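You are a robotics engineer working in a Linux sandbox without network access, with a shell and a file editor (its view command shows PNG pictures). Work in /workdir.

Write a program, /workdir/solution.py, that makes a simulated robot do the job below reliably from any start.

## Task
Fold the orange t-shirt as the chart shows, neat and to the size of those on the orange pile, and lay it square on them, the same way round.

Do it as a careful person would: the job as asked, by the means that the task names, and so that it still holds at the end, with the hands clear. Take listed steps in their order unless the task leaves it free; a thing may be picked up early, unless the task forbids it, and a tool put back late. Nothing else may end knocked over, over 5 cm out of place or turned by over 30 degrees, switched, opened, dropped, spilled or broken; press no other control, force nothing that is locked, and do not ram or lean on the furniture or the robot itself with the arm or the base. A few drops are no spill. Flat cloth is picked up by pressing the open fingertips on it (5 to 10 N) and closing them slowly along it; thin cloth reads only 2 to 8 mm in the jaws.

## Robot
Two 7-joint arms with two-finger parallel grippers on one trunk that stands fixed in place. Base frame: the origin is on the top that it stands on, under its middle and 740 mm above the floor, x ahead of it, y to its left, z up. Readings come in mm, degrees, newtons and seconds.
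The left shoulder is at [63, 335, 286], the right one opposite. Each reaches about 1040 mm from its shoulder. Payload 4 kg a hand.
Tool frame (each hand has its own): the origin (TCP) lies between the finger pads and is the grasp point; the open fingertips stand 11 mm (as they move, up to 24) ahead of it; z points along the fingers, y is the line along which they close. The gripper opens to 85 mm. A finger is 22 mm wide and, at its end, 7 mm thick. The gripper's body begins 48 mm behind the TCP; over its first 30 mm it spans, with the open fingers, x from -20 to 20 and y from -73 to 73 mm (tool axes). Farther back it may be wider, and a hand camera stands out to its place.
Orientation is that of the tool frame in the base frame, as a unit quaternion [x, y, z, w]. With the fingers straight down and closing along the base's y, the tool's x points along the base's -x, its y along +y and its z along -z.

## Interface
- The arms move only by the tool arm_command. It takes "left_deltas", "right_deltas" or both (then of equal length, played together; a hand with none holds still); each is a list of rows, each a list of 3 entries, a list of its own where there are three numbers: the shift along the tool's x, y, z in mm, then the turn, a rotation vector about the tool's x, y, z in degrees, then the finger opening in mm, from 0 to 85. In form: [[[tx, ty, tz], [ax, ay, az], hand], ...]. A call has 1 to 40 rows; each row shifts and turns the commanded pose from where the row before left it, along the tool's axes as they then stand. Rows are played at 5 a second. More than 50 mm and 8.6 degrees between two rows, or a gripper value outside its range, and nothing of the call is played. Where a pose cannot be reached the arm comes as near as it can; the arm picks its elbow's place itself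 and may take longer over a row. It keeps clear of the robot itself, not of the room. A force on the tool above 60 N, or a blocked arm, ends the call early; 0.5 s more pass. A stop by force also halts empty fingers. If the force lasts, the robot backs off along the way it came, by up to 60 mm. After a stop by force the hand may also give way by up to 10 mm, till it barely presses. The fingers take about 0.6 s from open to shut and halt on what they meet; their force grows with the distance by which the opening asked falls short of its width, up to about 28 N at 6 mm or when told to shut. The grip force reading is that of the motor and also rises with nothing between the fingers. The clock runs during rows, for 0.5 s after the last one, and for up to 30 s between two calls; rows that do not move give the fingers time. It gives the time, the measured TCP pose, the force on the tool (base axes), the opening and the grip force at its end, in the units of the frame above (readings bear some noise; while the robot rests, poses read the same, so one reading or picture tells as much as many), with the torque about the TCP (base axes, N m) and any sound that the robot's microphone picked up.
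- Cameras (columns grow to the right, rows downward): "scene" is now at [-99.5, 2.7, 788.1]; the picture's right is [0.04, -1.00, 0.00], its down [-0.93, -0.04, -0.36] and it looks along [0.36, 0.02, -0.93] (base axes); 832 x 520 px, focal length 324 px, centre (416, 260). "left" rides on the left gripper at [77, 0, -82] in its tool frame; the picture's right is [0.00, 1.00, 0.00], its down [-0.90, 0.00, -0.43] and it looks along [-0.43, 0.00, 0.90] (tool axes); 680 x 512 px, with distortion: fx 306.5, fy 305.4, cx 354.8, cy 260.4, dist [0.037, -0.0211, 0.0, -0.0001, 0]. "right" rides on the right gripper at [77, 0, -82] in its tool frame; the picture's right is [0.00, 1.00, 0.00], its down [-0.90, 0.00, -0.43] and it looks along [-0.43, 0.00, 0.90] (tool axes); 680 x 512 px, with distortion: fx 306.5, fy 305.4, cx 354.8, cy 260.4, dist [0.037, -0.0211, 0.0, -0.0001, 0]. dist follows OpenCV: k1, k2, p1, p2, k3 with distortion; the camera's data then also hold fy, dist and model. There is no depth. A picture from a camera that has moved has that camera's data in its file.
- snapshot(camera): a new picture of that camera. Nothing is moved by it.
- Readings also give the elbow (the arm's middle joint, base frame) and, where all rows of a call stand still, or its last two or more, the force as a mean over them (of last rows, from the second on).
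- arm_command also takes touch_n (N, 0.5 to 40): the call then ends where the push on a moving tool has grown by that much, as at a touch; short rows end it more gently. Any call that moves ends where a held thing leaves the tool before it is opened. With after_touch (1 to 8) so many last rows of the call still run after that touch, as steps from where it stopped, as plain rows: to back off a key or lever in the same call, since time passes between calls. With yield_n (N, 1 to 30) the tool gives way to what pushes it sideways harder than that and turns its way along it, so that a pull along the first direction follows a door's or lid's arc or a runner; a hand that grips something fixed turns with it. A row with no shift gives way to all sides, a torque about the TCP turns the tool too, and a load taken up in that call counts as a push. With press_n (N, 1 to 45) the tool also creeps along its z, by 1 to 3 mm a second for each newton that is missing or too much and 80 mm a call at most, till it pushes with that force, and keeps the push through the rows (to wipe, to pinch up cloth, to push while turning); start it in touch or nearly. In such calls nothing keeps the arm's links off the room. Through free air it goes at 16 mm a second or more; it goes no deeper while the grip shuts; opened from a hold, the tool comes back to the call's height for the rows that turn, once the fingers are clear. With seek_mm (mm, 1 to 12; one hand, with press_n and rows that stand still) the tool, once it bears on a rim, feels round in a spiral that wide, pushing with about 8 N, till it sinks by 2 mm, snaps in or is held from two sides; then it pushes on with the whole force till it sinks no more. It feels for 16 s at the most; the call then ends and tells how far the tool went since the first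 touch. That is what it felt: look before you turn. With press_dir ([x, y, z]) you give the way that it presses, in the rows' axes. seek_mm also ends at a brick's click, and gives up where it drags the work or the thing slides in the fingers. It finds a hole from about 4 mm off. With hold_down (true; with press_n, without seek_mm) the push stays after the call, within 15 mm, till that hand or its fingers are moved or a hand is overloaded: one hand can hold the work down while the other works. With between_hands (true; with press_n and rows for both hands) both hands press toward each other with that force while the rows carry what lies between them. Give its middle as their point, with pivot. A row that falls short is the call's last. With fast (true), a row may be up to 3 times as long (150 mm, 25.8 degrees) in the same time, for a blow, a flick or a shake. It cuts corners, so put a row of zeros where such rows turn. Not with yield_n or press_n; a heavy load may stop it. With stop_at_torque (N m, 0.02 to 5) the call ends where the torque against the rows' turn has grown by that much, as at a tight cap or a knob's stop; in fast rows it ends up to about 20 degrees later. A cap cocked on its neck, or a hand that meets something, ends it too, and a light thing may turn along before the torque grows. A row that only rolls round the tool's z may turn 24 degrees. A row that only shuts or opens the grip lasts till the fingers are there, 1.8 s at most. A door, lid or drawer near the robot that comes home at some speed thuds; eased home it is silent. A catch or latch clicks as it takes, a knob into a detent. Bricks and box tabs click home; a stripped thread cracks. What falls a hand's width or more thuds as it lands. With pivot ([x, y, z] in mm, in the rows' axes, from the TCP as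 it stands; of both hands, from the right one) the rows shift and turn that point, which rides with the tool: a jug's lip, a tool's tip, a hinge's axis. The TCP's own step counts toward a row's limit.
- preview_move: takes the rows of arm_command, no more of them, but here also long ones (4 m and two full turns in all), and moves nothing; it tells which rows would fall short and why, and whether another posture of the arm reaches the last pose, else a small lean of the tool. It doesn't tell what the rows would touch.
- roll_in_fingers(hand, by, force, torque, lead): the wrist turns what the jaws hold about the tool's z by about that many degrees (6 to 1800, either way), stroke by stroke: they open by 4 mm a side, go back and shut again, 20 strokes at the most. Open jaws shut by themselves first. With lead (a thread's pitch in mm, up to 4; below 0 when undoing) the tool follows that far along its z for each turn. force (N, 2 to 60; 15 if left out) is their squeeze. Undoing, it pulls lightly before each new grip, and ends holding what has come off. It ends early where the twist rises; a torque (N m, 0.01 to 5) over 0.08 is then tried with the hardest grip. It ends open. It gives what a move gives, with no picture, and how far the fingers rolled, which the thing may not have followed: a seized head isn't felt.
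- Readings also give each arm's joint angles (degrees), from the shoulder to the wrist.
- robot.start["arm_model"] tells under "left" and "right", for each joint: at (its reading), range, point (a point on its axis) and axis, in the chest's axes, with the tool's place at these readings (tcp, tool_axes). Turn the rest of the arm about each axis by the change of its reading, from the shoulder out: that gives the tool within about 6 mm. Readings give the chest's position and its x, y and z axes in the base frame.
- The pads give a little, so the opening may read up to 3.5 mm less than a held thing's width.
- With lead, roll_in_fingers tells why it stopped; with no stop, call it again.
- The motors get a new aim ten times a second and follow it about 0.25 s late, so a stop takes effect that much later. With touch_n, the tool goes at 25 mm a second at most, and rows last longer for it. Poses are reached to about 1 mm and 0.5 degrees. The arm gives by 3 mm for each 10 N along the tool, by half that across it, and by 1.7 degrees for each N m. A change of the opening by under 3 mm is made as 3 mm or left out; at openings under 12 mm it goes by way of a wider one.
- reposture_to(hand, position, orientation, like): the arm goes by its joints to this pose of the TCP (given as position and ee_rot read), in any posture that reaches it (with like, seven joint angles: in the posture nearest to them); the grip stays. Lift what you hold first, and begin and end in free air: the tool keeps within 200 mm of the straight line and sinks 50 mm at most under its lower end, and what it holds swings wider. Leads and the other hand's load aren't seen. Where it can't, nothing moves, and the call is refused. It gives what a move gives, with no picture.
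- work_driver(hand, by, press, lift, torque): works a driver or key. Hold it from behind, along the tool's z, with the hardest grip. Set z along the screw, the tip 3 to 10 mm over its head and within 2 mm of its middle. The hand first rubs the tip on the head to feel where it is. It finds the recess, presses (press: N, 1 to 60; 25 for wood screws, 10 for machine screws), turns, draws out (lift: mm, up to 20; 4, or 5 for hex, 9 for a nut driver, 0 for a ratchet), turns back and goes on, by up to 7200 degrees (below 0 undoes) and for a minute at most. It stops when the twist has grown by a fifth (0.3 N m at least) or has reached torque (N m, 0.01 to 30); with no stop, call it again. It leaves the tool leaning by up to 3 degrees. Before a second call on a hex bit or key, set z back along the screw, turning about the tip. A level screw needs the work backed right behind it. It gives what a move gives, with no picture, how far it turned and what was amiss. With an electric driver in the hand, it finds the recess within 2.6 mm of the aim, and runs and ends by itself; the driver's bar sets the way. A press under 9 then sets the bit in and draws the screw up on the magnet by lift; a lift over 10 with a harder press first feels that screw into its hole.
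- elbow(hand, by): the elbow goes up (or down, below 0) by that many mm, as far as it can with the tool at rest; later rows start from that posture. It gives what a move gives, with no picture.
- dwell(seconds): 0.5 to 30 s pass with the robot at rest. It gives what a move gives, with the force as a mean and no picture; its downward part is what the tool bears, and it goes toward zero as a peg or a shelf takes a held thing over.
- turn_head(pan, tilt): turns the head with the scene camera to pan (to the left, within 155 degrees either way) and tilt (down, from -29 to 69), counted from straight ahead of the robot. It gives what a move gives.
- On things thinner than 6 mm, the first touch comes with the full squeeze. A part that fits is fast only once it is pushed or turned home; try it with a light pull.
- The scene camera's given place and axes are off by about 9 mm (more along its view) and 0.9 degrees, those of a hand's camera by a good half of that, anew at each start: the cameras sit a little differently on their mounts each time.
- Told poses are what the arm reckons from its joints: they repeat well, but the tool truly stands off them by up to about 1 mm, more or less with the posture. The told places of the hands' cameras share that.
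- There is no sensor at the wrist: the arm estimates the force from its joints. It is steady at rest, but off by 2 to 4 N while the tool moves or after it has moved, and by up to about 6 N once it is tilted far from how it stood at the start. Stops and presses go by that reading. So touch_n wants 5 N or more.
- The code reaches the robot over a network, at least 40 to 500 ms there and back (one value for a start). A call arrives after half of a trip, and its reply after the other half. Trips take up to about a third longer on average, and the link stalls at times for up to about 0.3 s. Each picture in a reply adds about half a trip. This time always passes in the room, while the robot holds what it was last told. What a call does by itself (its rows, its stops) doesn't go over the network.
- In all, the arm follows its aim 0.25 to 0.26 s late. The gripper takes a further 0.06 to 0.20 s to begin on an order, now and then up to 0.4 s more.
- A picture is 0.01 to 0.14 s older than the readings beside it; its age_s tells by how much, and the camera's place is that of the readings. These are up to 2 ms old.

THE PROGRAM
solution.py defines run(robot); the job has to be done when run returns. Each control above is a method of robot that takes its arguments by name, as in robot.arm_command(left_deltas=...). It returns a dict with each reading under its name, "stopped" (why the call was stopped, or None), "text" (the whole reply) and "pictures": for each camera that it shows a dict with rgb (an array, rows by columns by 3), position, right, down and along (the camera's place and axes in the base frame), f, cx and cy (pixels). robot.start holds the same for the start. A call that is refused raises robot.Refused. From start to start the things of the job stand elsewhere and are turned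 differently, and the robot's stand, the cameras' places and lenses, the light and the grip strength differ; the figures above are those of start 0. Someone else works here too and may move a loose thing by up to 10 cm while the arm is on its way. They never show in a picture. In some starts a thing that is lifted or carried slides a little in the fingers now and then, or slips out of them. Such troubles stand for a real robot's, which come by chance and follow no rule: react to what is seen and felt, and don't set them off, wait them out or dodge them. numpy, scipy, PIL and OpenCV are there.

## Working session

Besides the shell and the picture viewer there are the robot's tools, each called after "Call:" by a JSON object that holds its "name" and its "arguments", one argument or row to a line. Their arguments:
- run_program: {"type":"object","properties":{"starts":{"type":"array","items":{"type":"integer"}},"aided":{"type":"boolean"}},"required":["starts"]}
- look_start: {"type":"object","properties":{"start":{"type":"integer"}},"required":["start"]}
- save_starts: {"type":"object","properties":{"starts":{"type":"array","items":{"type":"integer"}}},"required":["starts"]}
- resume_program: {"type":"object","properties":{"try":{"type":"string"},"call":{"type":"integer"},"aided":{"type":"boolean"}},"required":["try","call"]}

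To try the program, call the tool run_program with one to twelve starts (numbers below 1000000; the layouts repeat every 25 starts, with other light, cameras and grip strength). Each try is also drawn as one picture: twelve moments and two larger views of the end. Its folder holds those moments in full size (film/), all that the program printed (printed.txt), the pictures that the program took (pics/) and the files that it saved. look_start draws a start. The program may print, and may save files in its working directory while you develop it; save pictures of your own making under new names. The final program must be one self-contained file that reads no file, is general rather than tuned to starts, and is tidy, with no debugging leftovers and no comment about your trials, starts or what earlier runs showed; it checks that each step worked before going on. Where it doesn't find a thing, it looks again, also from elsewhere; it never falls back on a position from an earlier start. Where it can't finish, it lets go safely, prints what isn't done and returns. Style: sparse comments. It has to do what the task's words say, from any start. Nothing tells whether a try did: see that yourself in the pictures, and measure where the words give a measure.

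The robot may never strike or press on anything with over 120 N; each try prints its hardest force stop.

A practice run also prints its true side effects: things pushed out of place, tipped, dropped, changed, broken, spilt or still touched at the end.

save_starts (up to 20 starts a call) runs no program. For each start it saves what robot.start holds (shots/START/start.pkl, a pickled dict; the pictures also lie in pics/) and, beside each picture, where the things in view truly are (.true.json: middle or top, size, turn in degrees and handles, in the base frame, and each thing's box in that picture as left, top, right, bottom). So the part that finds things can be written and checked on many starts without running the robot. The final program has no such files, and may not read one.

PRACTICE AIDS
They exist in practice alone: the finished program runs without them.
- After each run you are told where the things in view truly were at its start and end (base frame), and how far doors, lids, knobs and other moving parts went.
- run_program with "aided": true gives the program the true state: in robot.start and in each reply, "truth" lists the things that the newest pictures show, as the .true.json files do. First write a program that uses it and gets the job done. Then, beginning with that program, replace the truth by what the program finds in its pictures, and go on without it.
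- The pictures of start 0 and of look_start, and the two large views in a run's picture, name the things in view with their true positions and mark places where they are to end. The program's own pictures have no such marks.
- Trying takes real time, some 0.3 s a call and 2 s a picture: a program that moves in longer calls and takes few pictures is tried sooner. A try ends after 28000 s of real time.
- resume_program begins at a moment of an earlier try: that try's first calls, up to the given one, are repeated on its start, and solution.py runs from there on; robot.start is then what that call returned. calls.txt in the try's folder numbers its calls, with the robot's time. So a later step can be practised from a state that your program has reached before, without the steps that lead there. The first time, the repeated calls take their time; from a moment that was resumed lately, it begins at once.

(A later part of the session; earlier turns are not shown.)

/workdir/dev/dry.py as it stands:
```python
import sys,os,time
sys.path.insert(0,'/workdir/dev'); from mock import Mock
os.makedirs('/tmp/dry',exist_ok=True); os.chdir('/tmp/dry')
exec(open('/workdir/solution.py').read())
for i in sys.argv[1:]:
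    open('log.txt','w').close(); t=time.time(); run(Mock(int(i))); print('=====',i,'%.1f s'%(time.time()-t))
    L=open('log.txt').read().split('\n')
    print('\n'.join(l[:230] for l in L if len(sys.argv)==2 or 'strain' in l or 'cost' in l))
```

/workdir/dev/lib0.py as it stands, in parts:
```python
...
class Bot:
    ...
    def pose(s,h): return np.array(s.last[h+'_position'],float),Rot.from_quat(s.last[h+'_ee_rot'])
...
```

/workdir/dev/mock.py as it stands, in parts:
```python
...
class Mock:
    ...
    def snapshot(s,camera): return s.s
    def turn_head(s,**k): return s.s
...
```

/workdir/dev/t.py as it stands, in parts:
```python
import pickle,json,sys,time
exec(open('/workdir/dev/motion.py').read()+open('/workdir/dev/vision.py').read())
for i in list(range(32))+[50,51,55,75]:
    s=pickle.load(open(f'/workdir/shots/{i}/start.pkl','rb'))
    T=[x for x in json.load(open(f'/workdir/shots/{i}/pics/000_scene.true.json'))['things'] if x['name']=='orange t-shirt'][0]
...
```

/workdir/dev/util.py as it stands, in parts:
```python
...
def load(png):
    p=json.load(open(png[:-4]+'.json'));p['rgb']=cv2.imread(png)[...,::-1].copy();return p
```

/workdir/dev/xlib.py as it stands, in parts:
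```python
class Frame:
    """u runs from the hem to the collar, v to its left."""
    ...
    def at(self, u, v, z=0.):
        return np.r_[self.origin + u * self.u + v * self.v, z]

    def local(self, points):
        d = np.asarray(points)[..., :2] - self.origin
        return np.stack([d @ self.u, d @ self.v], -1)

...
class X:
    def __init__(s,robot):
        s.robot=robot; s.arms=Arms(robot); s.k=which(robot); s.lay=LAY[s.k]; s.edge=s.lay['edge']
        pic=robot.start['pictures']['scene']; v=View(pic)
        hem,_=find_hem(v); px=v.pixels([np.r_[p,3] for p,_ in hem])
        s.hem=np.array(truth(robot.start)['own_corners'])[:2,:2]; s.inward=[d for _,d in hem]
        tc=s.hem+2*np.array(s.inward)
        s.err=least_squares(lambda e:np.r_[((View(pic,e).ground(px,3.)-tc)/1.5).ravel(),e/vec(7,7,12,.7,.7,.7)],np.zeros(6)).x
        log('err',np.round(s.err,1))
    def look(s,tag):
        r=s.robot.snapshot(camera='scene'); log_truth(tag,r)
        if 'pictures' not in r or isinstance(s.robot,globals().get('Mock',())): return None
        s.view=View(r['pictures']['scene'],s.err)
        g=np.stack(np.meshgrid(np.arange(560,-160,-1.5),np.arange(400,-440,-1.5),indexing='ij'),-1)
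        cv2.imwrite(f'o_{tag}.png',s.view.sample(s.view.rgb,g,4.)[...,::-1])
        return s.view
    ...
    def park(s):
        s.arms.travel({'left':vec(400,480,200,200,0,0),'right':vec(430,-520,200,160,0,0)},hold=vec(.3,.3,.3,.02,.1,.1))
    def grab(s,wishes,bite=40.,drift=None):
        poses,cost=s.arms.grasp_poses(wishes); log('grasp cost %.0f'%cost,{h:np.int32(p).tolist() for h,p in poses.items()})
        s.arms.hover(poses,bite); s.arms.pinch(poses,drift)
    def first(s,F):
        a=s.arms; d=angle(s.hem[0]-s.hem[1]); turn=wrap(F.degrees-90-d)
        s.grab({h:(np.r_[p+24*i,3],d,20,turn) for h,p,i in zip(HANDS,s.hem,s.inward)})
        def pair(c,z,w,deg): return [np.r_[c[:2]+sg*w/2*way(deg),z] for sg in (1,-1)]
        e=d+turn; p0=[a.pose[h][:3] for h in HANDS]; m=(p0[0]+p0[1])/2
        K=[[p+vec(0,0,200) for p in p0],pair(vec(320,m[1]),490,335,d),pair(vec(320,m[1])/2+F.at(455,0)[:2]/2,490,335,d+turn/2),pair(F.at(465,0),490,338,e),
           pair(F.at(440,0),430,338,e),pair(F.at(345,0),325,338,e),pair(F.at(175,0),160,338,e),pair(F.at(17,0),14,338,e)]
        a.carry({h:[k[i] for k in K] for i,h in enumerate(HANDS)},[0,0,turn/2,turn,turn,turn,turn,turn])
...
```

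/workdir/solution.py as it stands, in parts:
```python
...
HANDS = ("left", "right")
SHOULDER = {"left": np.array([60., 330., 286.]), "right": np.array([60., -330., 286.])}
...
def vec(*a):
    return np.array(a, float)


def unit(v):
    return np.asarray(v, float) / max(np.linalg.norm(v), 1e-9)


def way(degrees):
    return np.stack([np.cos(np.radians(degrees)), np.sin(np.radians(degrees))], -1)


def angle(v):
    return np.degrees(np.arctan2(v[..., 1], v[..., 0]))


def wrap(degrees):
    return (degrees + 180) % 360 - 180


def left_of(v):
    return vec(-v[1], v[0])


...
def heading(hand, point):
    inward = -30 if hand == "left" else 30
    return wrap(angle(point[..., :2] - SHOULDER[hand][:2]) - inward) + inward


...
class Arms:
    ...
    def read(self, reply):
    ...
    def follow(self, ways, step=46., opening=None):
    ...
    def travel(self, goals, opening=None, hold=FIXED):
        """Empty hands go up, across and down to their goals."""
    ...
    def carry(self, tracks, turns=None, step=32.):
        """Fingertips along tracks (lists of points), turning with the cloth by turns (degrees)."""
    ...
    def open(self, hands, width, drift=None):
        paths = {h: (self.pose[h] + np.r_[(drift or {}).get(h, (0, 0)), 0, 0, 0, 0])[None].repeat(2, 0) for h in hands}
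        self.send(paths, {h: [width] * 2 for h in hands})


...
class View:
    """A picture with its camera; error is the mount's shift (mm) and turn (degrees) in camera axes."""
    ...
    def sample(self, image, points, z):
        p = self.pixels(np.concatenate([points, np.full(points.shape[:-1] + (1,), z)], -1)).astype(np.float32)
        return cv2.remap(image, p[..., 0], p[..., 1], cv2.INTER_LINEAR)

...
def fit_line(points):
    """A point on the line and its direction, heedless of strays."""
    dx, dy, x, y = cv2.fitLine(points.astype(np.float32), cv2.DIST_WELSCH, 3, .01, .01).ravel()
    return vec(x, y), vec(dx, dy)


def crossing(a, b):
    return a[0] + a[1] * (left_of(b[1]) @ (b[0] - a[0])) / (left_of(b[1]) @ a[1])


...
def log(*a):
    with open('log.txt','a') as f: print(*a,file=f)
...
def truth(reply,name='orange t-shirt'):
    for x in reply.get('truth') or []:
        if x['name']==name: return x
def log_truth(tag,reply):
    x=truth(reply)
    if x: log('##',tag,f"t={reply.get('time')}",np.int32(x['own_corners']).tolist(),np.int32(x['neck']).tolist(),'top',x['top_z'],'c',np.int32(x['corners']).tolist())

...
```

View /workdir/pics/t.png

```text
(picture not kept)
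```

```bash
cd /workdir; python - <<'EOF'
import pickle
print({i:round(pickle.load(open(f'shots/{i}/start.pkl','rb'))['pictures']['scene']['f'],1) for i in range(32)})
EOF
cat >> dev/xlib.py <<'EOF'

def find_neck(loop,near):
    hull=cv2.convexHull(loop.astype(np.float32),returnPoints=False).ravel(); hull.sort()
    best=None
    for i,j in zip(hull,np.roll(hull,-1)):
        arc=loop[np.arange(i,i+(j-i)%len(loop)+1)%len(loop)]; ch=arc[-1]-arc[0]; n=np.linalg.norm(ch)
        depth=abs((arc-arc[0])@left_of(unit(ch))).max(); mid=(arc[0]+arc[-1])/2
        miss=np.linalg.norm(mid-near[:2])
        if 70<n<135 and 7<depth<45 and miss<110 and (best is None or miss<best[0]): best=(miss,mid)
    return None if best is None else best[1]
def edge_v(P,sign,lo,hi):
    """outermost v as a line in u"""
    q=[]
    for u in np.arange(lo,hi,6.):
        m=P[abs(P[:,0]-u)<3]
        if len(m): q.append((u,sign*(sign*m[:,1]).max()))
    p,d=fit_line(np.array(q)); return p,d*np.sign(d[0])
def edge_u(P,sign,lo,hi):
    p,d=edge_v(P[:,::-1],sign,lo,hi); return p[::-1],d[::-1]
def v_at(line,u): return line[0][1]+(u-line[0][0])*line[1][1]/line[1][0]
def u_at(line,v): return line[0][0]+(v-line[0][1])*line[1][0]/line[1][1]
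def mount(x,F,side,off,lo=30,hi=260):
    """frame from the neck and the hem corner on one side"""
    loop=x.loop(F.at(235,0)); neck=find_neck(loop,F.at(465,0))
    for _ in range(2):
        P=F.local(loop); c=crossing(edge_u(P,-1,-70,70),edge_v(P,side,lo,hi)); c=F.at(*c)[:2]
        if neck is None: deg=F.degrees+angle(edge_v(P,side,lo,hi)[1]); o=c-side*off*left_of(way(deg))
        else: o=c-side*off*F.v; deg=F.degrees+wrap(angle(neck-o)-F.degrees)
        F=Frame(o,deg)
    F.length=470. if neck is None else F.local(neck)[0]
    log('frame',np.int32(F.origin),round(F.degrees,1),'len',int(F.length),'neck',neck is not None)
    return F,F.local(loop)
def flip_over(x,starts,ends,var,zend,tag,rise=.85):
    """starts/ends: hand->xy"""
    a=x.arms; ways={}; onward={}
    for h in starts:
        p0=a.pose[h].copy(); s=p0[:2]; e=ends[h][:2]; d=unit(e-s); r=np.linalg.norm(e-s)/2; onward[h]=d; ways[h]=[]
        for k,(f,z) in enumerate([(.25,.55*r*rise/.85),(1,rise*r),(1.7,.5*r+zend),(2,zend+var['lean']*.3)]):
            lean=p0[4:]+(-d*var['lean']-p0[4:])*(k+1)/4
            ways[h].append((np.r_[s+d*r*f,z,p0[3],lean],vec(5,5,5,.1,.3,.3)))
    a.follow(ways,25.)
    let_go(x,onward,var)
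def let_go(x,onward,var):
    a=x.arms; w=24.
    a.open(list(onward),w,{h:d*(w/2 if var['sweep'] else 0) for h,d in onward.items()})
    a.follow({h:[(a.pose[h]+np.r_[d*(40 if var['sweep'] else 25),0 if var['sweep'] else 20,0,0,0],vec(5,5,5,.1,.3,.3))] for h,d in onward.items()},14.)
def edge_grab(x,edges,var,z=3.,bite=None,to_come=0):
    """edges: hand -> (edge point, inward direction)"""
    bite=bite or var['bite']; inset=var['depth']*bite/var['bite']-bite/2
    x.grab({h:(np.r_[p[:2]+d*inset,z],angle(d),12,to_come) for h,(p,d) in edges.items()},bite,{h:d*bite/2*var['drift'] for h,(p,d) in edges.items()})
EOF
cat > dev/x2.py <<'EOF'

def run(robot):
    x=X(robot); a=x.arms; var=VAR[round(robot.start['pictures']['scene']['f'],1)]; log('layout',x.k,'var',var)
    robot.turn_head(pan=0,tilt=69)
    F=Frame((285,205),270)
    x.first(F)
    a.open(HANDS,36.)
    x.park(); P=None; W=104.
    sl=vec(365,-215); F.length=470
    if x.look('1'):
        F,P=mount(x,F,-1,175)
        q=P[(P[:,0]>355)&(P[:,0]<385)]; sl=q[q[:,1].argmin()]; log('sleeve',np.int32(sl))
    pts={'left':vec(20,-175),'right':sl}
    edge_grab(x,{h:(F.at(*p),F.v) for h,p in pts.items()},var)
    flip_over(x,pts,{h:F.at(p[0],-2*W-p[1]-(18,40)[h=='right']) for h,p in pts.items()},var,12,'2')
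    x.park(); A=(vec(0,-W),vec(1,0))
    if x.look('2'):
        P=F.local(x.loop(F.at(235,0))); A=edge_v(P,-1,20,430); log('A edge %.0f %.0f'%(v_at(A,30),v_at(A,420)))
    G=Frame(vec(165,-40)-235*way(262),262)
    pts={h:vec(u,v_at(A,u)) for h,u in zip(HANDS,(45,385))}
    edge_grab(x,{h:(F.at(*p),F.v) for h,p in pts.items()},var,6.)
    q={h:F.local(a.pose[h]) for h in HANDS}
    a.carry({h:[F.at(*p,14),G.at(*p,14)] for h,p in q.items()},[0,wrap(G.degrees-F.degrees)],22.)
    let_go(x,{h:-G.v*.01 for h in HANDS},dict(sweep=0))
    x.park(); F=G; F.length=470; sl=vec(345,255)
    if x.look('3'):
        F,P=mount(x,F,1,175,30,230); A=edge_v(P,-1,20,430); log('A edge %.0f %.0f'%(v_at(A,30),v_at(A,420)))
        q=P[(P[:,0]>300)&(P[:,0]<430)]; q=q[(F.origin+q@np.array([F.u,F.v]))[:,0]<x.edge-16]; sl=q[(q[:,1]+.2*q[:,0]).argmax()]; log('sleeve',np.int32(sl))
    pts={'left':vec(20,175),'right':sl+vec(-6,-5)}
    edge_grab(x,{h:(F.at(*p),-F.v) for h,p in pts.items()},var)
    flip_over(x,pts,{h:F.at(p[0],2*W-p[1]+(18,40)[h=='right']) for h,p in pts.items()},var,14,'4')
    x.park(); B=(vec(0,W),vec(1,0)); Hm=(vec(0,0),vec(0,1))
    if x.look('4'):
        P=F.local(x.loop(F.at(235,0))); A=edge_v(P,-1,20,430); B=edge_v(P,1,20,430); Hm=edge_u(P,-1,-70,70)
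        log('A edge %.0f %.0f B edge %.0f %.0f'%(v_at(A,30),v_at(A,420),v_at(B,30),v_at(B,420)))
    vs={'left':v_at(A,0)+28,'right':v_at(B,0)-28}
    edge_grab(x,{h:(F.at(u_at(Hm,v),v),F.u) for h,v in vs.items()},var,6.,max(32,var['bite']))
    G=Frame(F.at(-150,25),F.degrees-4); q={h:F.local(a.pose[h]) for h in HANDS}
    a.carry({h:[F.at(*p,30),F.at(p[0]-30,p[1]+20,110),G.at(130,p[1]+10,195)] for h,p in q.items()},[0,-2,-4],22.)
    neck=G.at(470,-10)[:2]
    if x.look('5a'):
        r=robot.snapshot(camera='scene'); neck=np.array(truth(r)['neck'][:2])+15*G.u
    mid=(a.pose['left'][:2]+a.pose['right'][:2])/2; d=unit(neck-mid); G=Frame(neck-470*d,angle(d)); log('neck',np.int32(neck),G.degrees)
    ways={}
    for h,p in q.items():
        p0=a.pose[h].copy(); ways[h]=[]
        for k,(u,z) in enumerate([(250,200),(360,150),(420,80),(445,26+.3*var['lean'])]):
            ways[h].append((np.r_[G.at(u,p[1],z),p0[3],p0[4:]+(-d*var['lean']-p0[4:])*(k+1)/4],vec(5,5,5,.1,.3,.3)))
    a.follow(ways,25.); let_go(x,{h:d for h in HANDS},var)
    x.park(); e=G.at(230,0)
    if x.look('5'):
        P=G.local(x.loop(G.at(350,0))); A=edge_v(P,-1,270,420); B=edge_v(P,1,270,420); Hm=edge_u(P,-1,-70,70)
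        v=(v_at(A,240)+v_at(B,240))/2; e=G.at(u_at(Hm,v),v); log('package',np.int32(P.min(0)),np.int32(P.max(0)))
    c=x.lay['pyaw']+90; T=Frame(np.array(x.lay['pile'])-122*way(c),c)
    turn=wrap(c-(G.degrees-180))
    if turn>75: turn-=360
    edge_grab(x,{'right':(e,G.u)},var,8.,var['big'],turn+120)
    p0=a.pose['right'].copy(); K=[(G.at(260,0,100),0),(G.at(350,0,230),0),(G.at(400,0,310),0),(vec(330,-330,320),turn/2),(T.at(160,0,320),turn),(T.at(255,0,305),turn),(T.at(250,0,275),turn),(T.at(200,0,225),turn),(T.at(100,0,140),turn)]
    a.follow({'right':[(np.r_[p,p0[3]+t,0,0],vec(5,5,5,1,.2,.2)) for p,t in K[:5]]},35.)
    robot.snapshot(camera='scene')
    a.follow({'right':[(np.r_[p,p0[3]+t,0,0],vec(5,5,5,1,.2,.2)) for p,t in K[5:]]+[(np.r_[T.at(12,0,58+.3*var['lean']),p0[3]+turn,T.u*var['lean']],vec(5,5,5,1,.2,.2))]},25.)
    let_go(x,{'right':-T.u},dict(sweep=0))
    m=T.at(122,0); over=np.r_[m[:2]+unit(m[:2]-SHOULDER['right'][:2])*30,260,heading('right',m)+180,0,0]
    a.travel({'right':over},{'right':85.}); r=robot.snapshot(camera='right'); log_truth('6',r)
    if 'pictures' in r and not isinstance(robot,globals().get('Mock',())):
        v=View(r['pictures']['right']); g=np.stack(np.meshgrid(np.arange(330,-90,-1.),np.arange(210,-210,-1.),indexing='ij'),-1)
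        cv2.imwrite('o_6.png',v.sample(v.rgb,T.origin+g@np.array([T.u,T.v]),55.)[...,::-1])
V=lambda bite,depth,drift,lean,sweep,big: dict(bite=bite,depth=depth,drift=drift,lean=lean,sweep=sweep,big=big)
VAR=__VAR__
EOF
cat > dev/build.py <<'EOF'
import sys,json,pickle
s=''.join(open('/workdir/dev/'+f+'.py').read() for f in ['motion','vision','devlog']+sys.argv[1:])
s=s.replace('__LAY__',repr(json.load(open('/workdir/dev/layouts.json'))))
if '__VAR__' in s:
    d=eval(open('/workdir/dev/var.txt').read(),{'V':lambda *a:'V'+repr(a)})
    f={i:round(pickle.load(open(f'/workdir/shots/{i}/start.pkl','rb'))['pictures']['scene']['f'],1) for i in d}
    assert len(set(f.values()))==len(f)
    s=s.replace('__VAR__','{'+','.join(f'{f[i]}:{v}' for i,v in d.items())+'}')
open('/workdir/solution.py','w').write(s)
EOF
cat > dev/var.txt <<'EOF'
{2:V(24.,16,0,0,1,36.),4:V(24.,16,0,40,0,36.),7:V(24.,16,1,0,1,44.),10:V(24.,16,1,40,0,44.),
 12:V(32.,22,0,0,1,44.),13:V(32.,22,0,40,0,44.),15:V(32.,22,1,20,1,52.),18:V(32.,22,1,40,0,52.),
 21:V(40.,28,0,20,1,60.),22:V(40.,28,1,40,0,60.),27:V(30.,16,0,20,1,36.),29:V(24.,22,0,20,1,44.)}
EOF
python dev/build.py xlib x2; python dev/dry.py 2 4 7 21
```

```text
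{0: 324.4, 1: 370.6, 2: 374.5, 3: 357.0, 4: 364.3, 5: 379.3, 6: 347.7, 7: 407.2, 8: 419.0, 9: 359.0, 10: 313.4, 11: 370.6, 12: 313.5, 13: 347.0, 14: 314.3, 15: 373.8, 16: 379.2, 17: 333.5, 18: 353.8, 19: 393.4, 20: 332.5, 21: 396.7, 22: 413.1, 23: 332.9, 24: 386.0, 25: 429.1, 26: 427.6, 27: 329.5, 28: 342.5, 29: 321.0, 30: 390.4, 31: 365.7}
===== 2 0.6 s
grasp cost 8 {'left': [342, -67, 3, -10, 0, 0], 'right': [290, -344, 3, 169, -3, 0]}
grasp cost 44 {'left': [114, 195, 6, 90, 0, 20], 'right': [73, -170, 6, 270, 0, -16]}
grasp cost 20 {'left': [183, 168, 7, 102, -1, 7], 'right': [183, -190, 8, 262, -1, -11]}
grasp cost 6 {'left': [364, 149, 3, 86, 0, 0], 'right': [394, -177, 3, 258, 0, 0]}
grasp cost 8901 {'left': [111, 200, 10, -12, -23, 4], 'right': [264, 179, 7, 159, -7, 2]}
   plan strain 51 knot 14/14 pair (np.int64(8), np.int64(8)) at [112, 200, 60, -12, -23, 5, 264, 180, 58, 160, -8, 3]
   plan strain 50 knot 1/1 pair (np.int64(8), np.int64(8)) at [112, 200, 14, -12, -23, 5, 264, 180, 11, 160, -8, 3]
grasp cost 5 {'right': [191, 107, 8, 342, 0, 0]}
===== 4 0.6 s
grasp cost 11 {'left': [307, -61, 3, -5, 0, 0], 'right': [274, -340, 4, 174, -7, 0]}
grasp cost 44 {'left': [114, 195, 6, 90, 0, 20], 'right': [73, -170, 6, 270, 0, -16]}
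grasp cost 20 {'left': [183, 168, 7, 102, -1, 7], 'right': [183, -190, 8, 262, -1, -11]}
grasp cost 6 {'left': [364, 149, 3, 86, 0, 0], 'right': [394, -177, 3, 258, 0, 0]}
grasp cost 8901 {'left': [111, 200, 10, -12, -23, 4], 'right': [264, 179, 7, 159, -7, 2]}
   plan strain 51 knot 14/14 pair (np.int64(8), np.int64(8)) at [112, 200, 60, -12, -23, 5, 264, 180, 58, 160, -8, 3]
   plan strain 50 knot 1/1 pair (np.int64(8), np.int64(8)) at [112, 200, 14, -12, -23, 5, 264, 180, 11, 160, -8, 3]
grasp cost 5 {'right': [191, 107, 8, 342, 0, 0]}
===== 7 0.5 s
grasp cost 16 {'left': [253, -46, 3, 2, 0, 0], 'right': [255, -327, 5, 182, -11, 0]}
grasp cost 44 {'left': [114, 195, 6, 90, 0, 20], 'right': [73, -170, 6, 270, 0, -16]}
grasp cost 20 {'left': [183, 168, 7, 102, -1, 7], 'right': [183, -190, 8, 262, -1, -11]}
grasp cost 6 {'left': [364, 149, 3, 86, 0, 0], 'right': [394, -177, 3, 258, 0, 0]}
grasp cost 8901 {'left': [111, 200, 10, -12, -23, 4], 'right': [264, 179, 7, 159, -7, 2]}
   plan strain 51 knot 14/14 pair (np.int64(8), np.int64(8)) at [112, 200, 60, -12, -23, 5, 264, 180, 58, 160, -8, 3]
   plan strain 50 knot 1/1 pair (np.int64(8), np.int64(8)) at [112, 200, 14, -12, -23, 5, 264, 180, 11, 160, -8, 3]
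grasp cost 4 {'right': [191, 106, 8, 346, 0, 0]}
===== 21 0.6 s
grasp cost 7 {'left': [335, -46, 3, -5, 0, 0], 'right': [311, -327, 3, 174, 0, 0]}
grasp cost 44 {'left': [118, 195, 6, 90, 0, 20], 'right': [77, -170, 6, 270, 0, -16]}
grasp cost 18 {'left': [187, 168, 7, 98, -1, 7], 'right': [188, -190, 8, 266, 0, -11]}
grasp cost 6 {'left': [360, 149, 3, 86, 0, 0], 'right': [390, -176, 3, 258, 0, 0]}
grasp cost 8852 {'left': [111, 197, 10, -12, -23, 4], 'right': [263, 177, 7, 159, -7, 2]}
   plan strain 51 knot 14/14 pair (np.int64(8), np.int64(8)) at [111, 197, 60, -12, -23, 5, 264, 177, 58, 160, -8, 3]
   plan strain 50 knot 1/1 pair (np.int64(8), np.int64(8)) at [111, 197, 14, -12, -23, 5, 264, 177, 11, 160, -8, 3]
grasp cost 5 {'right': [190, 101, 8, 342, 0, 0]}
```

```bash
cd /workdir; sed -i "s/vs={'left':v_at(A,0)+28,'right':v_at(B,0)-28}/vs={'right':v_at(A,0)+28,'left':v_at(B,0)-28}/" dev/x2.py; python dev/build.py xlib x2; python dev/dry.py 4 | tail -22 | cut -c1-170; python dev/dry.py 2 7 21 | grep -c strain
```

```text
t=73.4 r=0  | l [264,177,58,180,-8,0] e0/0 F[0,0,0] w32.0 g0 | r [130,199,58,184,8,1] e0/0 F[0,0,0] w32.0 g0
t=74.4 r=0  | l [264,177,11,180,-8,0] e0/0 F[0,0,0] w32.0 g0 | r [130,199,11,184,8,1] e0/0 F[0,0,0] w32.0 g0
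t=76.2 r=0  | l [264,177,11,180,-8,0] e0/0 F[0,0,0] w3 g0 | r [130,199,11,184,8,1] e0/0 F[0,0,0] w3 g0
t=78.6 r=0  | l [292,195,195,176,-8,2] e0/0 F[0,0,0] w3 g0 | r [160,223,195,185,5,5] e0/0 F[0,0,0] w3 g0
## 5a t=78.60000000000001 [[317, -39, 2], [286, -365, 2], [55, -226, 1], [50, -142, 1]] [90, -208, 35] top 104.0 c [[317, -39, 2], [37, -117, 28], [63, -249, 12], [363, -
neck [ 135 -119] -105.35755839735221
t=82.6 r=1  | l [207,-114,38,176,5,37] e0/0 F[0,0,0] w3 g0 | r [77,-78,38,149,8,3] e0/0 F[0,0,0] w3 g0
t=83.6 r=1  | l [207,-114,38,176,5,37] e0/0 F[0,0,0] w24.0 g0 | r [77,-78,38,149,8,3] e0/0 F[0,0,0] w24.0 g0
t=84.8 r=1  | l [201,-138,58,176,5,37] e0/0 F[0,0,0] w24.0 g0 | r [71,-102,58,149,8,0] e0/0 F[0,0,0] w24.0 g0
t=88.6 r=1  | l [400,480,200,200,-2,-1] e0/0 F[0,0,0] w24.0 g0 | r [430,-520,200,158,0,-2] e0/0 F[0,0,0] w24.0 g0
## 5 t=88.60000000000001 [[317, -39, 2], [286, -365, 2], [55, -226, 1], [50, -142, 1]] [90, -208, 35] top 104.0 c [[317, -39, 2], [37, -117, 28], [63, -249, 12], [363, -2
grasp cost 5 {'right': [197, 105, 8, 340, 0, 0]}
t=94.0 r=1  | r [198,106,58,341,0,0] e0/0 F[0,0,0] w36.0 g0
t=95.0 r=1  | r [198,106,11,341,0,0] e0/0 F[0,0,0] w36.0 g0
t=96.8 r=1  | r [198,106,11,341,0,0] e0/0 F[0,0,0] w3 g0
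t=105.4 r=1  | r [114,-628,320,111,0,0] e0/0 F[0,0,0] w3 g0
t=109.8 r=1  | r [248,-566,70,111,-36,-17] e0/0 F[0,0,0] w3 g0
t=110.8 r=1  | r [248,-566,70,111,-36,-17] e0/0 F[0,0,0] w24.0 g0
t=112.0 r=1  | r [270,-555,90,111,-36,-17] e0/0 F[0,0,0] w24.0 g0
t=113.8 r=1  | r [157,-641,260,107,0,0] e0/0 F[0,0,0] w85.0 g0
## 6 t=113.80000000000001 [[317, -39, 2], [286, -365, 2], [55, -226, 1], [50, -142, 1]] [90, -208, 35] top 104.0 c [[317, -39, 2], [37, -117, 28], [63, -249, 12], [363, -

3
```

```bash
cd /workdir; python dev/dry.py 2 7 21 10 | grep 'strain\|====' | cut -c1-200
```

```text
===== 2 0.5 s
   plan strain 14 knot 13/14 pair (np.int64(15), np.int64(8)) at [264, 177, 70, 180, -8, 0, 130, 199, 70, 184, 8, 1]
===== 7 0.5 s
   plan strain 14 knot 13/14 pair (np.int64(15), np.int64(8)) at [264, 177, 70, 180, -8, 0, 130, 199, 70, 184, 8, 1]
===== 21 0.5 s
   plan strain 12 knot 13/14 pair (np.int64(15), np.int64(8)) at [267, 175, 70, 176, -4, 0, 130, 196, 70, 184, 8, 1]
===== 10 0.5 s
   plan strain 14 knot 13/14 pair (np.int64(15), np.int64(8)) at [264, 177, 70, 180, -8, 0, 130, 199, 70, 184, 8, 1]
```

Call:
{"name": "run_program", "arguments": {
  "starts": [2,4,7,10,12,13,15,18,21,22,27,29],
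  "aided": true
}}

```text
start 2: the program crashed; ended at 70 s after 25 calls; force stops 0; side effects: race tee is still touched; picture: runs/010_start2/film.png
truly, at the start (base frame, mm): orange t-shirt middle [177.0, -177.0, 23.0], its own corners (two of the hem, then the upper outer ends) [[353.0, -46.0, 2.0], [296.0, -369.0, 2.0], [77.0, -212.0, 1.0], [79.0, -128.0, 1.0]], the middle of its top edge [113.0, -197.0, 35.0], 37% lying open; folded orange t-shirt middle [225.0, -543.0, 31.0], turned 103.0 degrees; folded orange t-shirt middle [225.0, -553.0, 10.0], turned 100.0 degrees
truly, at the end (base frame, mm): orange t-shirt middle [225.0, -84.0, 5.0], its own corners (two of the hem, then the upper outer ends) [[229.0, 152.0, 9.0], [436.0, 115.0, 9.0], [427.0, -267.0, 2.0], [128.0, -181.0, 26.0]], the middle of its top edge [143.0, -287.0, 2.0], 79% lying open; folded orange t-shirt middle [225.0, -543.0, 31.0], turned 103.0 degrees; folded orange t-shirt middle [225.0, -553.0, 10.0], turned 100.0 degrees
Traceback (most recent call last):
  File "solution.py", line 554, in run
    F,P=mount(x,F,1,175,30,230); A=edge_v(P,-1,20,430); log('A edge %.0f %.0f'%(v_at(A,30),v_at(A,420)))
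        ~~~~~^^^^^^^^^^^^^^^^^^
  File "solution.py", line 503, in mount
    P=F.local(loop); c=crossing(edge_u(P,-1,-70,70),edge_v(P,side,lo,hi)); c=F.at(*c)[:2]
                                                    ~~~~~~^^^^^^^^^^^^^^
  File "solution.py", line 494, in edge_v
    p,d=fit_line(np.array(q)); return p,d*np.sign(d[0])
        ~~~~~~~~^^^^^^^^^^^^^
  File "solution.py", line 353, in fit_line
    dx, dy, x, y = cv2.fitLine(points.astype(np.float32), cv2.DIST_WELSCH, 3, .01, .01).ravel()
                   ~~~~~~~~~~~^^^^^^^^^^^^^^^^^^^^^^^^^^^^^^^^^^^^^^^^^^^^^^^^^^^^^^^^^
cv2.error: OpenCV(4.12.0) /io/opencv/modules/imgproc/src/linefit.cpp:618: error: (-215:Assertion failed) npoints2 >= 0 || npoints3 >= 0 in function 'fitLine'

start 4: the program ran to its end; ended at 148 s after 55 calls; force stops 0; side effects: race tee is still touched; picture: runs/010_start4/film.png
truly, at the start (base frame, mm): orange t-shirt middle [153.0, -183.0, 23.0], its own corners (two of the hem, then the upper outer ends) [[317.0, -39.0, 2.0], [286.0, -365.0, 2.0], [55.0, -226.0, 1.0], [50.0, -142.0, 1.0]], the middle of its top edge [90.0, -208.0, 35.0], 38% lying open; folded orange t-shirt middle [148.0, -612.0, 31.0], turned 115.0 degrees; folded orange t-shirt middle [151.0, -615.0, 10.0], turned 112.0 degrees
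truly, at the end (base frame, mm): orange t-shirt middle [183.0, -73.0, 6.0], its own corners (two of the hem, then the upper outer ends) [[210.0, 169.0, 18.0], [304.0, 148.0, 18.0], [126.0, -178.0, 29.0], [102.0, -171.0, 20.0]], the middle of its top edge [122.0, -283.0, 2.0], 59% lying open; folded orange t-shirt middle [148.0, -612.0, 31.0], turned 115.0 degrees; folded orange t-shirt middle [151.0, -615.0, 10.0], turned 112.0 degrees

start 7: the program ran to its end; ended at 158 s after 55 calls; force stops 0; side effects: none; picture: runs/010_start7/film.png
truly, at the start (base frame, mm): orange t-shirt middle [116.0, -187.0, 23.0], its own corners (two of the hem, then the upper outer ends) [[260.0, -23.0, 2.0], [272.0, -350.0, 2.0], [25.0, -243.0, 1.0], [9.0, -161.0, 1.0]], the middle of its top edge [58.0, -221.0, 35.0], 38% lying open; folded orange t-shirt middle [210.0, -549.0, 31.0], turned 69.0 degrees; folded orange t-shirt middle [211.0, -555.0, 10.0], turned 67.0 degrees
truly, at the end (base frame, mm): orange t-shirt middle [209.0, -540.0, 61.0], its own corners (two of the hem, then the upper outer ends) [[79.0, -570.0, 43.0], [183.0, -447.0, 44.0], [195.0, -581.0, 50.0], [73.0, -542.0, 35.0]], the middle of its top edge [145.0, -554.0, 46.0], 25% lying open; folded orange t-shirt middle [210.0, -549.0, 31.0], turned 69.0 degrees; folded orange t-shirt middle [211.0, -555.0, 10.0], turned 67.0 degrees

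start 10: the program ran to its end; ended at 125 s after 56 calls; force stops 0; side effects: none; picture: runs/010_start10/film.png
truly, at the start (base frame, mm): orange t-shirt middle [155.0, -205.0, 23.0], its own corners (two of the hem, then the upper outer ends) [[340.0, -89.0, 2.0], [257.0, -406.0, 2.0], [52.0, -232.0, 1.0], [60.0, -148.0, 1.0]], the middle of its top edge [89.0, -220.0, 35.0], 38% lying open; folded orange t-shirt middle [165.0, -574.0, 31.0], turned 67.0 degrees; folded orange t-shirt middle [166.0, -582.0, 10.0], turned 64.0 degrees
truly, at the end (base frame, mm): orange t-shirt middle [186.0, -22.0, 13.0], its own corners (two of the hem, then the upper outer ends) [[142.0, -110.0, 18.0], [205.0, -65.0, 33.0], [183.0, -33.0, 23.0], [140.0, -45.0, 19.0]], the middle of its top edge [158.0, -153.0, 2.0], 30% lying open

start 12: the program ran to its end; ended at 157 s after 55 calls; force stops 0; side effects: none; picture: runs/010_start12/film.png
truly, at the start (base frame, mm): orange t-shirt middle [133.0, -163.0, 23.0], its own corners (two of the hem, then the upper outer ends) [[332.0, -71.0, 2.0], [209.0, -375.0, 2.0], [27.0, -176.0, 1.0], [47.0, -95.0, 1.0]], the middle of its top edge [66.0, -169.0, 35.0], 37% lying open; folded orange t-shirt middle [187.0, -602.0, 31.0], turned 74.0 degrees; folded orange t-shirt middle [189.0, -604.0, 10.0], turned 72.0 degrees
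truly, at the end (base frame, mm): orange t-shirt middle [172.0, -599.0, 61.0], its own corners (two of the hem, then the upper outer ends) [[107.0, -588.0, 43.0], [130.0, -518.0, 43.0], [153.0, -619.0, 75.0], [100.0, -657.0, 42.0]], the middle of its top edge [91.0, -594.0, 48.0], 24% lying open; folded orange t-shirt middle [187.0, -602.0, 31.0], turned 74.0 degrees; folded orange t-shirt middle [189.0, -604.0, 10.0], turned 72.0 degrees

start 13: the program ran to its end; ended at 162 s after 56 calls; force stops 1, the hardest at 61 N; side effects: none; picture: runs/010_start13/film.png
truly, at the start (base frame, mm): orange t-shirt middle [163.0, -154.0, 23.0], its own corners (two of the hem, then the upper outer ends) [[293.0, 21.0, 2.0], [332.0, -305.0, 2.0], [77.0, -217.0, 1.0], [55.0, -136.0, 1.0]], the middle of its top edge [108.0, -192.0, 35.0], 38% lying open; folded orange t-shirt middle [215.0, -557.0, 31.0], turned 109.0 degrees; folded orange t-shirt middle [217.0, -565.0, 10.0], turned 106.0 degrees
truly, at the end (base frame, mm): orange t-shirt middle [173.0, -76.0, 7.0], its own corners (two of the hem, then the upper outer ends) [[202.0, 174.0, 18.0], [278.0, 143.0, 14.0], [103.0, -181.0, 28.0], [119.0, -173.0, 22.0]], the middle of its top edge [108.0, -282.0, 2.0], 56% lying open; folded orange t-shirt middle [215.0, -557.0, 31.0], turned 109.0 degrees; folded orange t-shirt middle [217.0, -565.0, 10.0], turned 106.0 degrees; folding chart middle [-179.0, -106.0, 133.0], turned 89.0 degrees

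start 15: the program crashed; ended at 68 s after 25 calls; force stops 0; side effects: race tee is still touched; picture: runs/010_start15/film.png
truly, at the start (base frame, mm): orange t-shirt middle [148.0, -167.0, 23.0], its own corners (two of the hem, then the upper outer ends) [[335.0, -54.0, 2.0], [247.0, -370.0, 2.0], [44.0, -192.0, 1.0], [54.0, -109.0, 1.0]], the middle of its top edge [82.0, -181.0, 35.0], 38% lying open; folded orange t-shirt middle [187.0, -582.0, 31.0], turned 113.0 degrees; folded orange t-shirt middle [189.0, -587.0, 10.0], turned 110.0 degrees
truly, at the end (base frame, mm): orange t-shirt middle [218.0, -86.0, 5.0], its own corners (two of the hem, then the upper outer ends) [[231.0, 155.0, 11.0], [440.0, 107.0, 0.0], [415.0, -275.0, 2.0], [129.0, -175.0, 37.0]], the middle of its top edge [129.0, -287.0, 2.0], 80% lying open; folded orange t-shirt middle [187.0, -582.0, 31.0], turned 113.0 degrees; folded orange t-shirt middle [189.0, -587.0, 10.0], turned 110.0 degrees
Traceback (most recent call last):
  File "solution.py", line 554, in run
    F,P=mount(x,F,1,175,30,230); A=edge_v(P,-1,20,430); log('A edge %.0f %.0f'%(v_at(A,30),v_at(A,420)))
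        ~~~~~^^^^^^^^^^^^^^^^^^
  File "solution.py", line 503, in mount
    P=F.local(loop); c=crossing(edge_u(P,-1,-70,70),edge_v(P,side,lo,hi)); c=F.at(*c)[:2]
                                                    ~~~~~~^^^^^^^^^^^^^^
  File "solution.py", line 494, in edge_v
    p,d=fit_line(np.array(q)); return p,d*np.sign(d[0])
        ~~~~~~~~^^^^^^^^^^^^^
  File "solution.py", line 353, in fit_line
    dx, dy, x, y = cv2.fitLine(points.astype(np.float32), cv2.DIST_WELSCH, 3, .01, .01).ravel()
                   ~~~~~~~~~~~^^^^^^^^^^^^^^^^^^^^^^^^^^^^^^^^^^^^^^^^^^^^^^^^^^^^^^^^^
cv2.error: OpenCV(4.12.0) /io/opencv/modules/imgproc/src/linefit.cpp:618: error: (-215:Assertion failed) npoints2 >= 0 || npoints3 >= 0 in function 'fitLine'

start 18: the program ran to its end; ended at 143 s after 56 calls; force stops 0; side effects: none; picture: runs/010_start18/film.png
truly, at the start (base frame, mm): orange t-shirt middle [121.0, -178.0, 23.0], its own corners (two of the hem, then the upper outer ends) [[313.0, -73.0, 2.0], [211.0, -385.0, 2.0], [16.0, -199.0, 1.0], [30.0, -116.0, 1.0]], the middle of its top edge [54.0, -189.0, 35.0], 37% lying open; folded orange t-shirt middle [223.0, -596.0, 31.0], turned 70.0 degrees; folded orange t-shirt middle [224.0, -602.0, 10.0], turned 67.0 degrees
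truly, at the end (base frame, mm): orange t-shirt middle [185.0, -29.0, 12.0], its own corners (two of the hem, then the upper outer ends) [[106.0, -138.0, 11.0], [221.0, -157.0, 6.0], [144.0, -49.0, 20.0], [160.0, -51.0, 19.0]], the middle of its top edge [161.0, -147.0, 2.0], 28% lying open

start 21: the program ran to its end; ended at 151 s after 56 calls; force stops 0; side effects: none; picture: runs/010_start21/film.png
truly, at the start (base frame, mm): orange t-shirt middle [181.0, -169.0, 23.0], its own corners (two of the hem, then the upper outer ends) [[345.0, -24.0, 2.0], [314.0, -351.0, 2.0], [83.0, -212.0, 1.0], [78.0, -128.0, 1.0]], the middle of its top edge [118.0, -194.0, 35.0], 38% lying open; folded orange t-shirt middle [241.0, -556.0, 31.0], turned 100.0 degrees; folded orange t-shirt middle [241.0, -566.0, 10.0], turned 97.0 degrees
truly, at the end (base frame, mm): orange t-shirt middle [170.0, -40.0, 12.0], its own corners (two of the hem, then the upper outer ends) [[146.0, -161.0, 2.0], [191.0, -184.0, 5.0], [102.0, -38.0, 15.0], [147.0, -38.0, 18.0]], the middle of its top edge [158.0, -152.0, 2.0], 27% lying open; folded orange t-shirt middle [241.0, -556.0, 31.0], turned 100.0 degrees; folded orange t-shirt middle [241.0, -566.0, 10.0], turned 97.0 degrees

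start 22: the program ran to its end; ended at 142 s after 55 calls; force stops 0; side effects: none; picture: runs/010_start22/film.png
truly, at the start (base frame, mm): orange t-shirt middle [172.0, -201.0, 23.0], its own corners (two of the hem, then the upper outer ends) [[354.0, -80.0, 2.0], [280.0, -399.0, 2.0], [70.0, -231.0, 1.0], [76.0, -147.0, 1.0]], the middle of its top edge [107.0, -218.0, 35.0], 37% lying open; folded orange t-shirt middle [212.0, -612.0, 31.0], turned 108.0 degrees; folded orange t-shirt middle [214.0, -621.0, 10.0], turned 105.0 degrees
truly, at the end (base frame, mm): orange t-shirt middle [184.0, -619.0, 63.0], its own corners (two of the hem, then the upper outer ends) [[89.0, -658.0, 38.0], [138.0, -573.0, 43.0], [96.0, -602.0, 45.0], [150.0, -702.0, 42.0]], the middle of its top edge [140.0, -649.0, 43.0], 28% lying open; folded orange t-shirt middle [212.0, -612.0, 31.0], turned 108.0 degrees; folded orange t-shirt middle [214.0, -621.0, 10.0], turned 105.0 degrees

start 27: the program ran to its end; ended at 150 s after 56 calls; force stops 0; side effects: none; picture: runs/010_start27/film.png
truly, at the start (base frame, mm): orange t-shirt middle [177.0, -177.0, 23.0], its own corners (two of the hem, then the upper outer ends) [[353.0, -46.0, 2.0], [296.0, -369.0, 2.0], [77.0, -212.0, 1.0], [79.0, -128.0, 1.0]], the middle of its top edge [113.0, -197.0, 35.0], 37% lying open; folded orange t-shirt middle [225.0, -543.0, 31.0], turned 103.0 degrees; folded orange t-shirt middle [225.0, -553.0, 10.0], turned 100.0 degrees
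truly, at the end (base frame, mm): orange t-shirt middle [178.0, -37.0, 11.0], its own corners (two of the hem, then the upper outer ends) [[114.0, -149.0, 9.0], [195.0, -172.0, 5.0], [139.0, -42.0, 25.0], [127.0, -56.0, 17.0]], the middle of its top edge [140.0, -147.0, 2.0], 30% lying open; folded orange t-shirt middle [225.0, -543.0, 31.0], turned 103.0 degrees; folded orange t-shirt middle [225.0, -553.0, 10.0], turned 100.0 degrees

start 29: the program ran to its end; ended at 163 s after 54 calls; force stops 0; side effects: none; picture: runs/010_start29/film.png
truly, at the start (base frame, mm): orange t-shirt middle [153.0, -183.0, 23.0], its own corners (two of the hem, then the upper outer ends) [[317.0, -39.0, 2.0], [286.0, -365.0, 2.0], [55.0, -226.0, 1.0], [50.0, -142.0, 1.0]], the middle of its top edge [90.0, -208.0, 35.0], 38% lying open; folded orange t-shirt middle [148.0, -612.0, 31.0], turned 115.0 degrees; folded orange t-shirt middle [151.0, -615.0, 10.0], turned 112.0 degrees
truly, at the end (base frame, mm): orange t-shirt middle [136.0, -616.0, 61.0], its own corners (two of the hem, then the upper outer ends) [[27.0, -660.0, 40.0], [36.0, -572.0, 43.0], [140.0, -653.0, 71.0], [49.0, -721.0, 12.0]], the middle of its top edge [90.0, -669.0, 43.0], 25% lying open; folded orange t-shirt middle [148.0, -612.0, 31.0], turned 115.0 degrees; folded orange t-shirt middle [151.0, -615.0, 10.0], turned 112.0 degrees
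```

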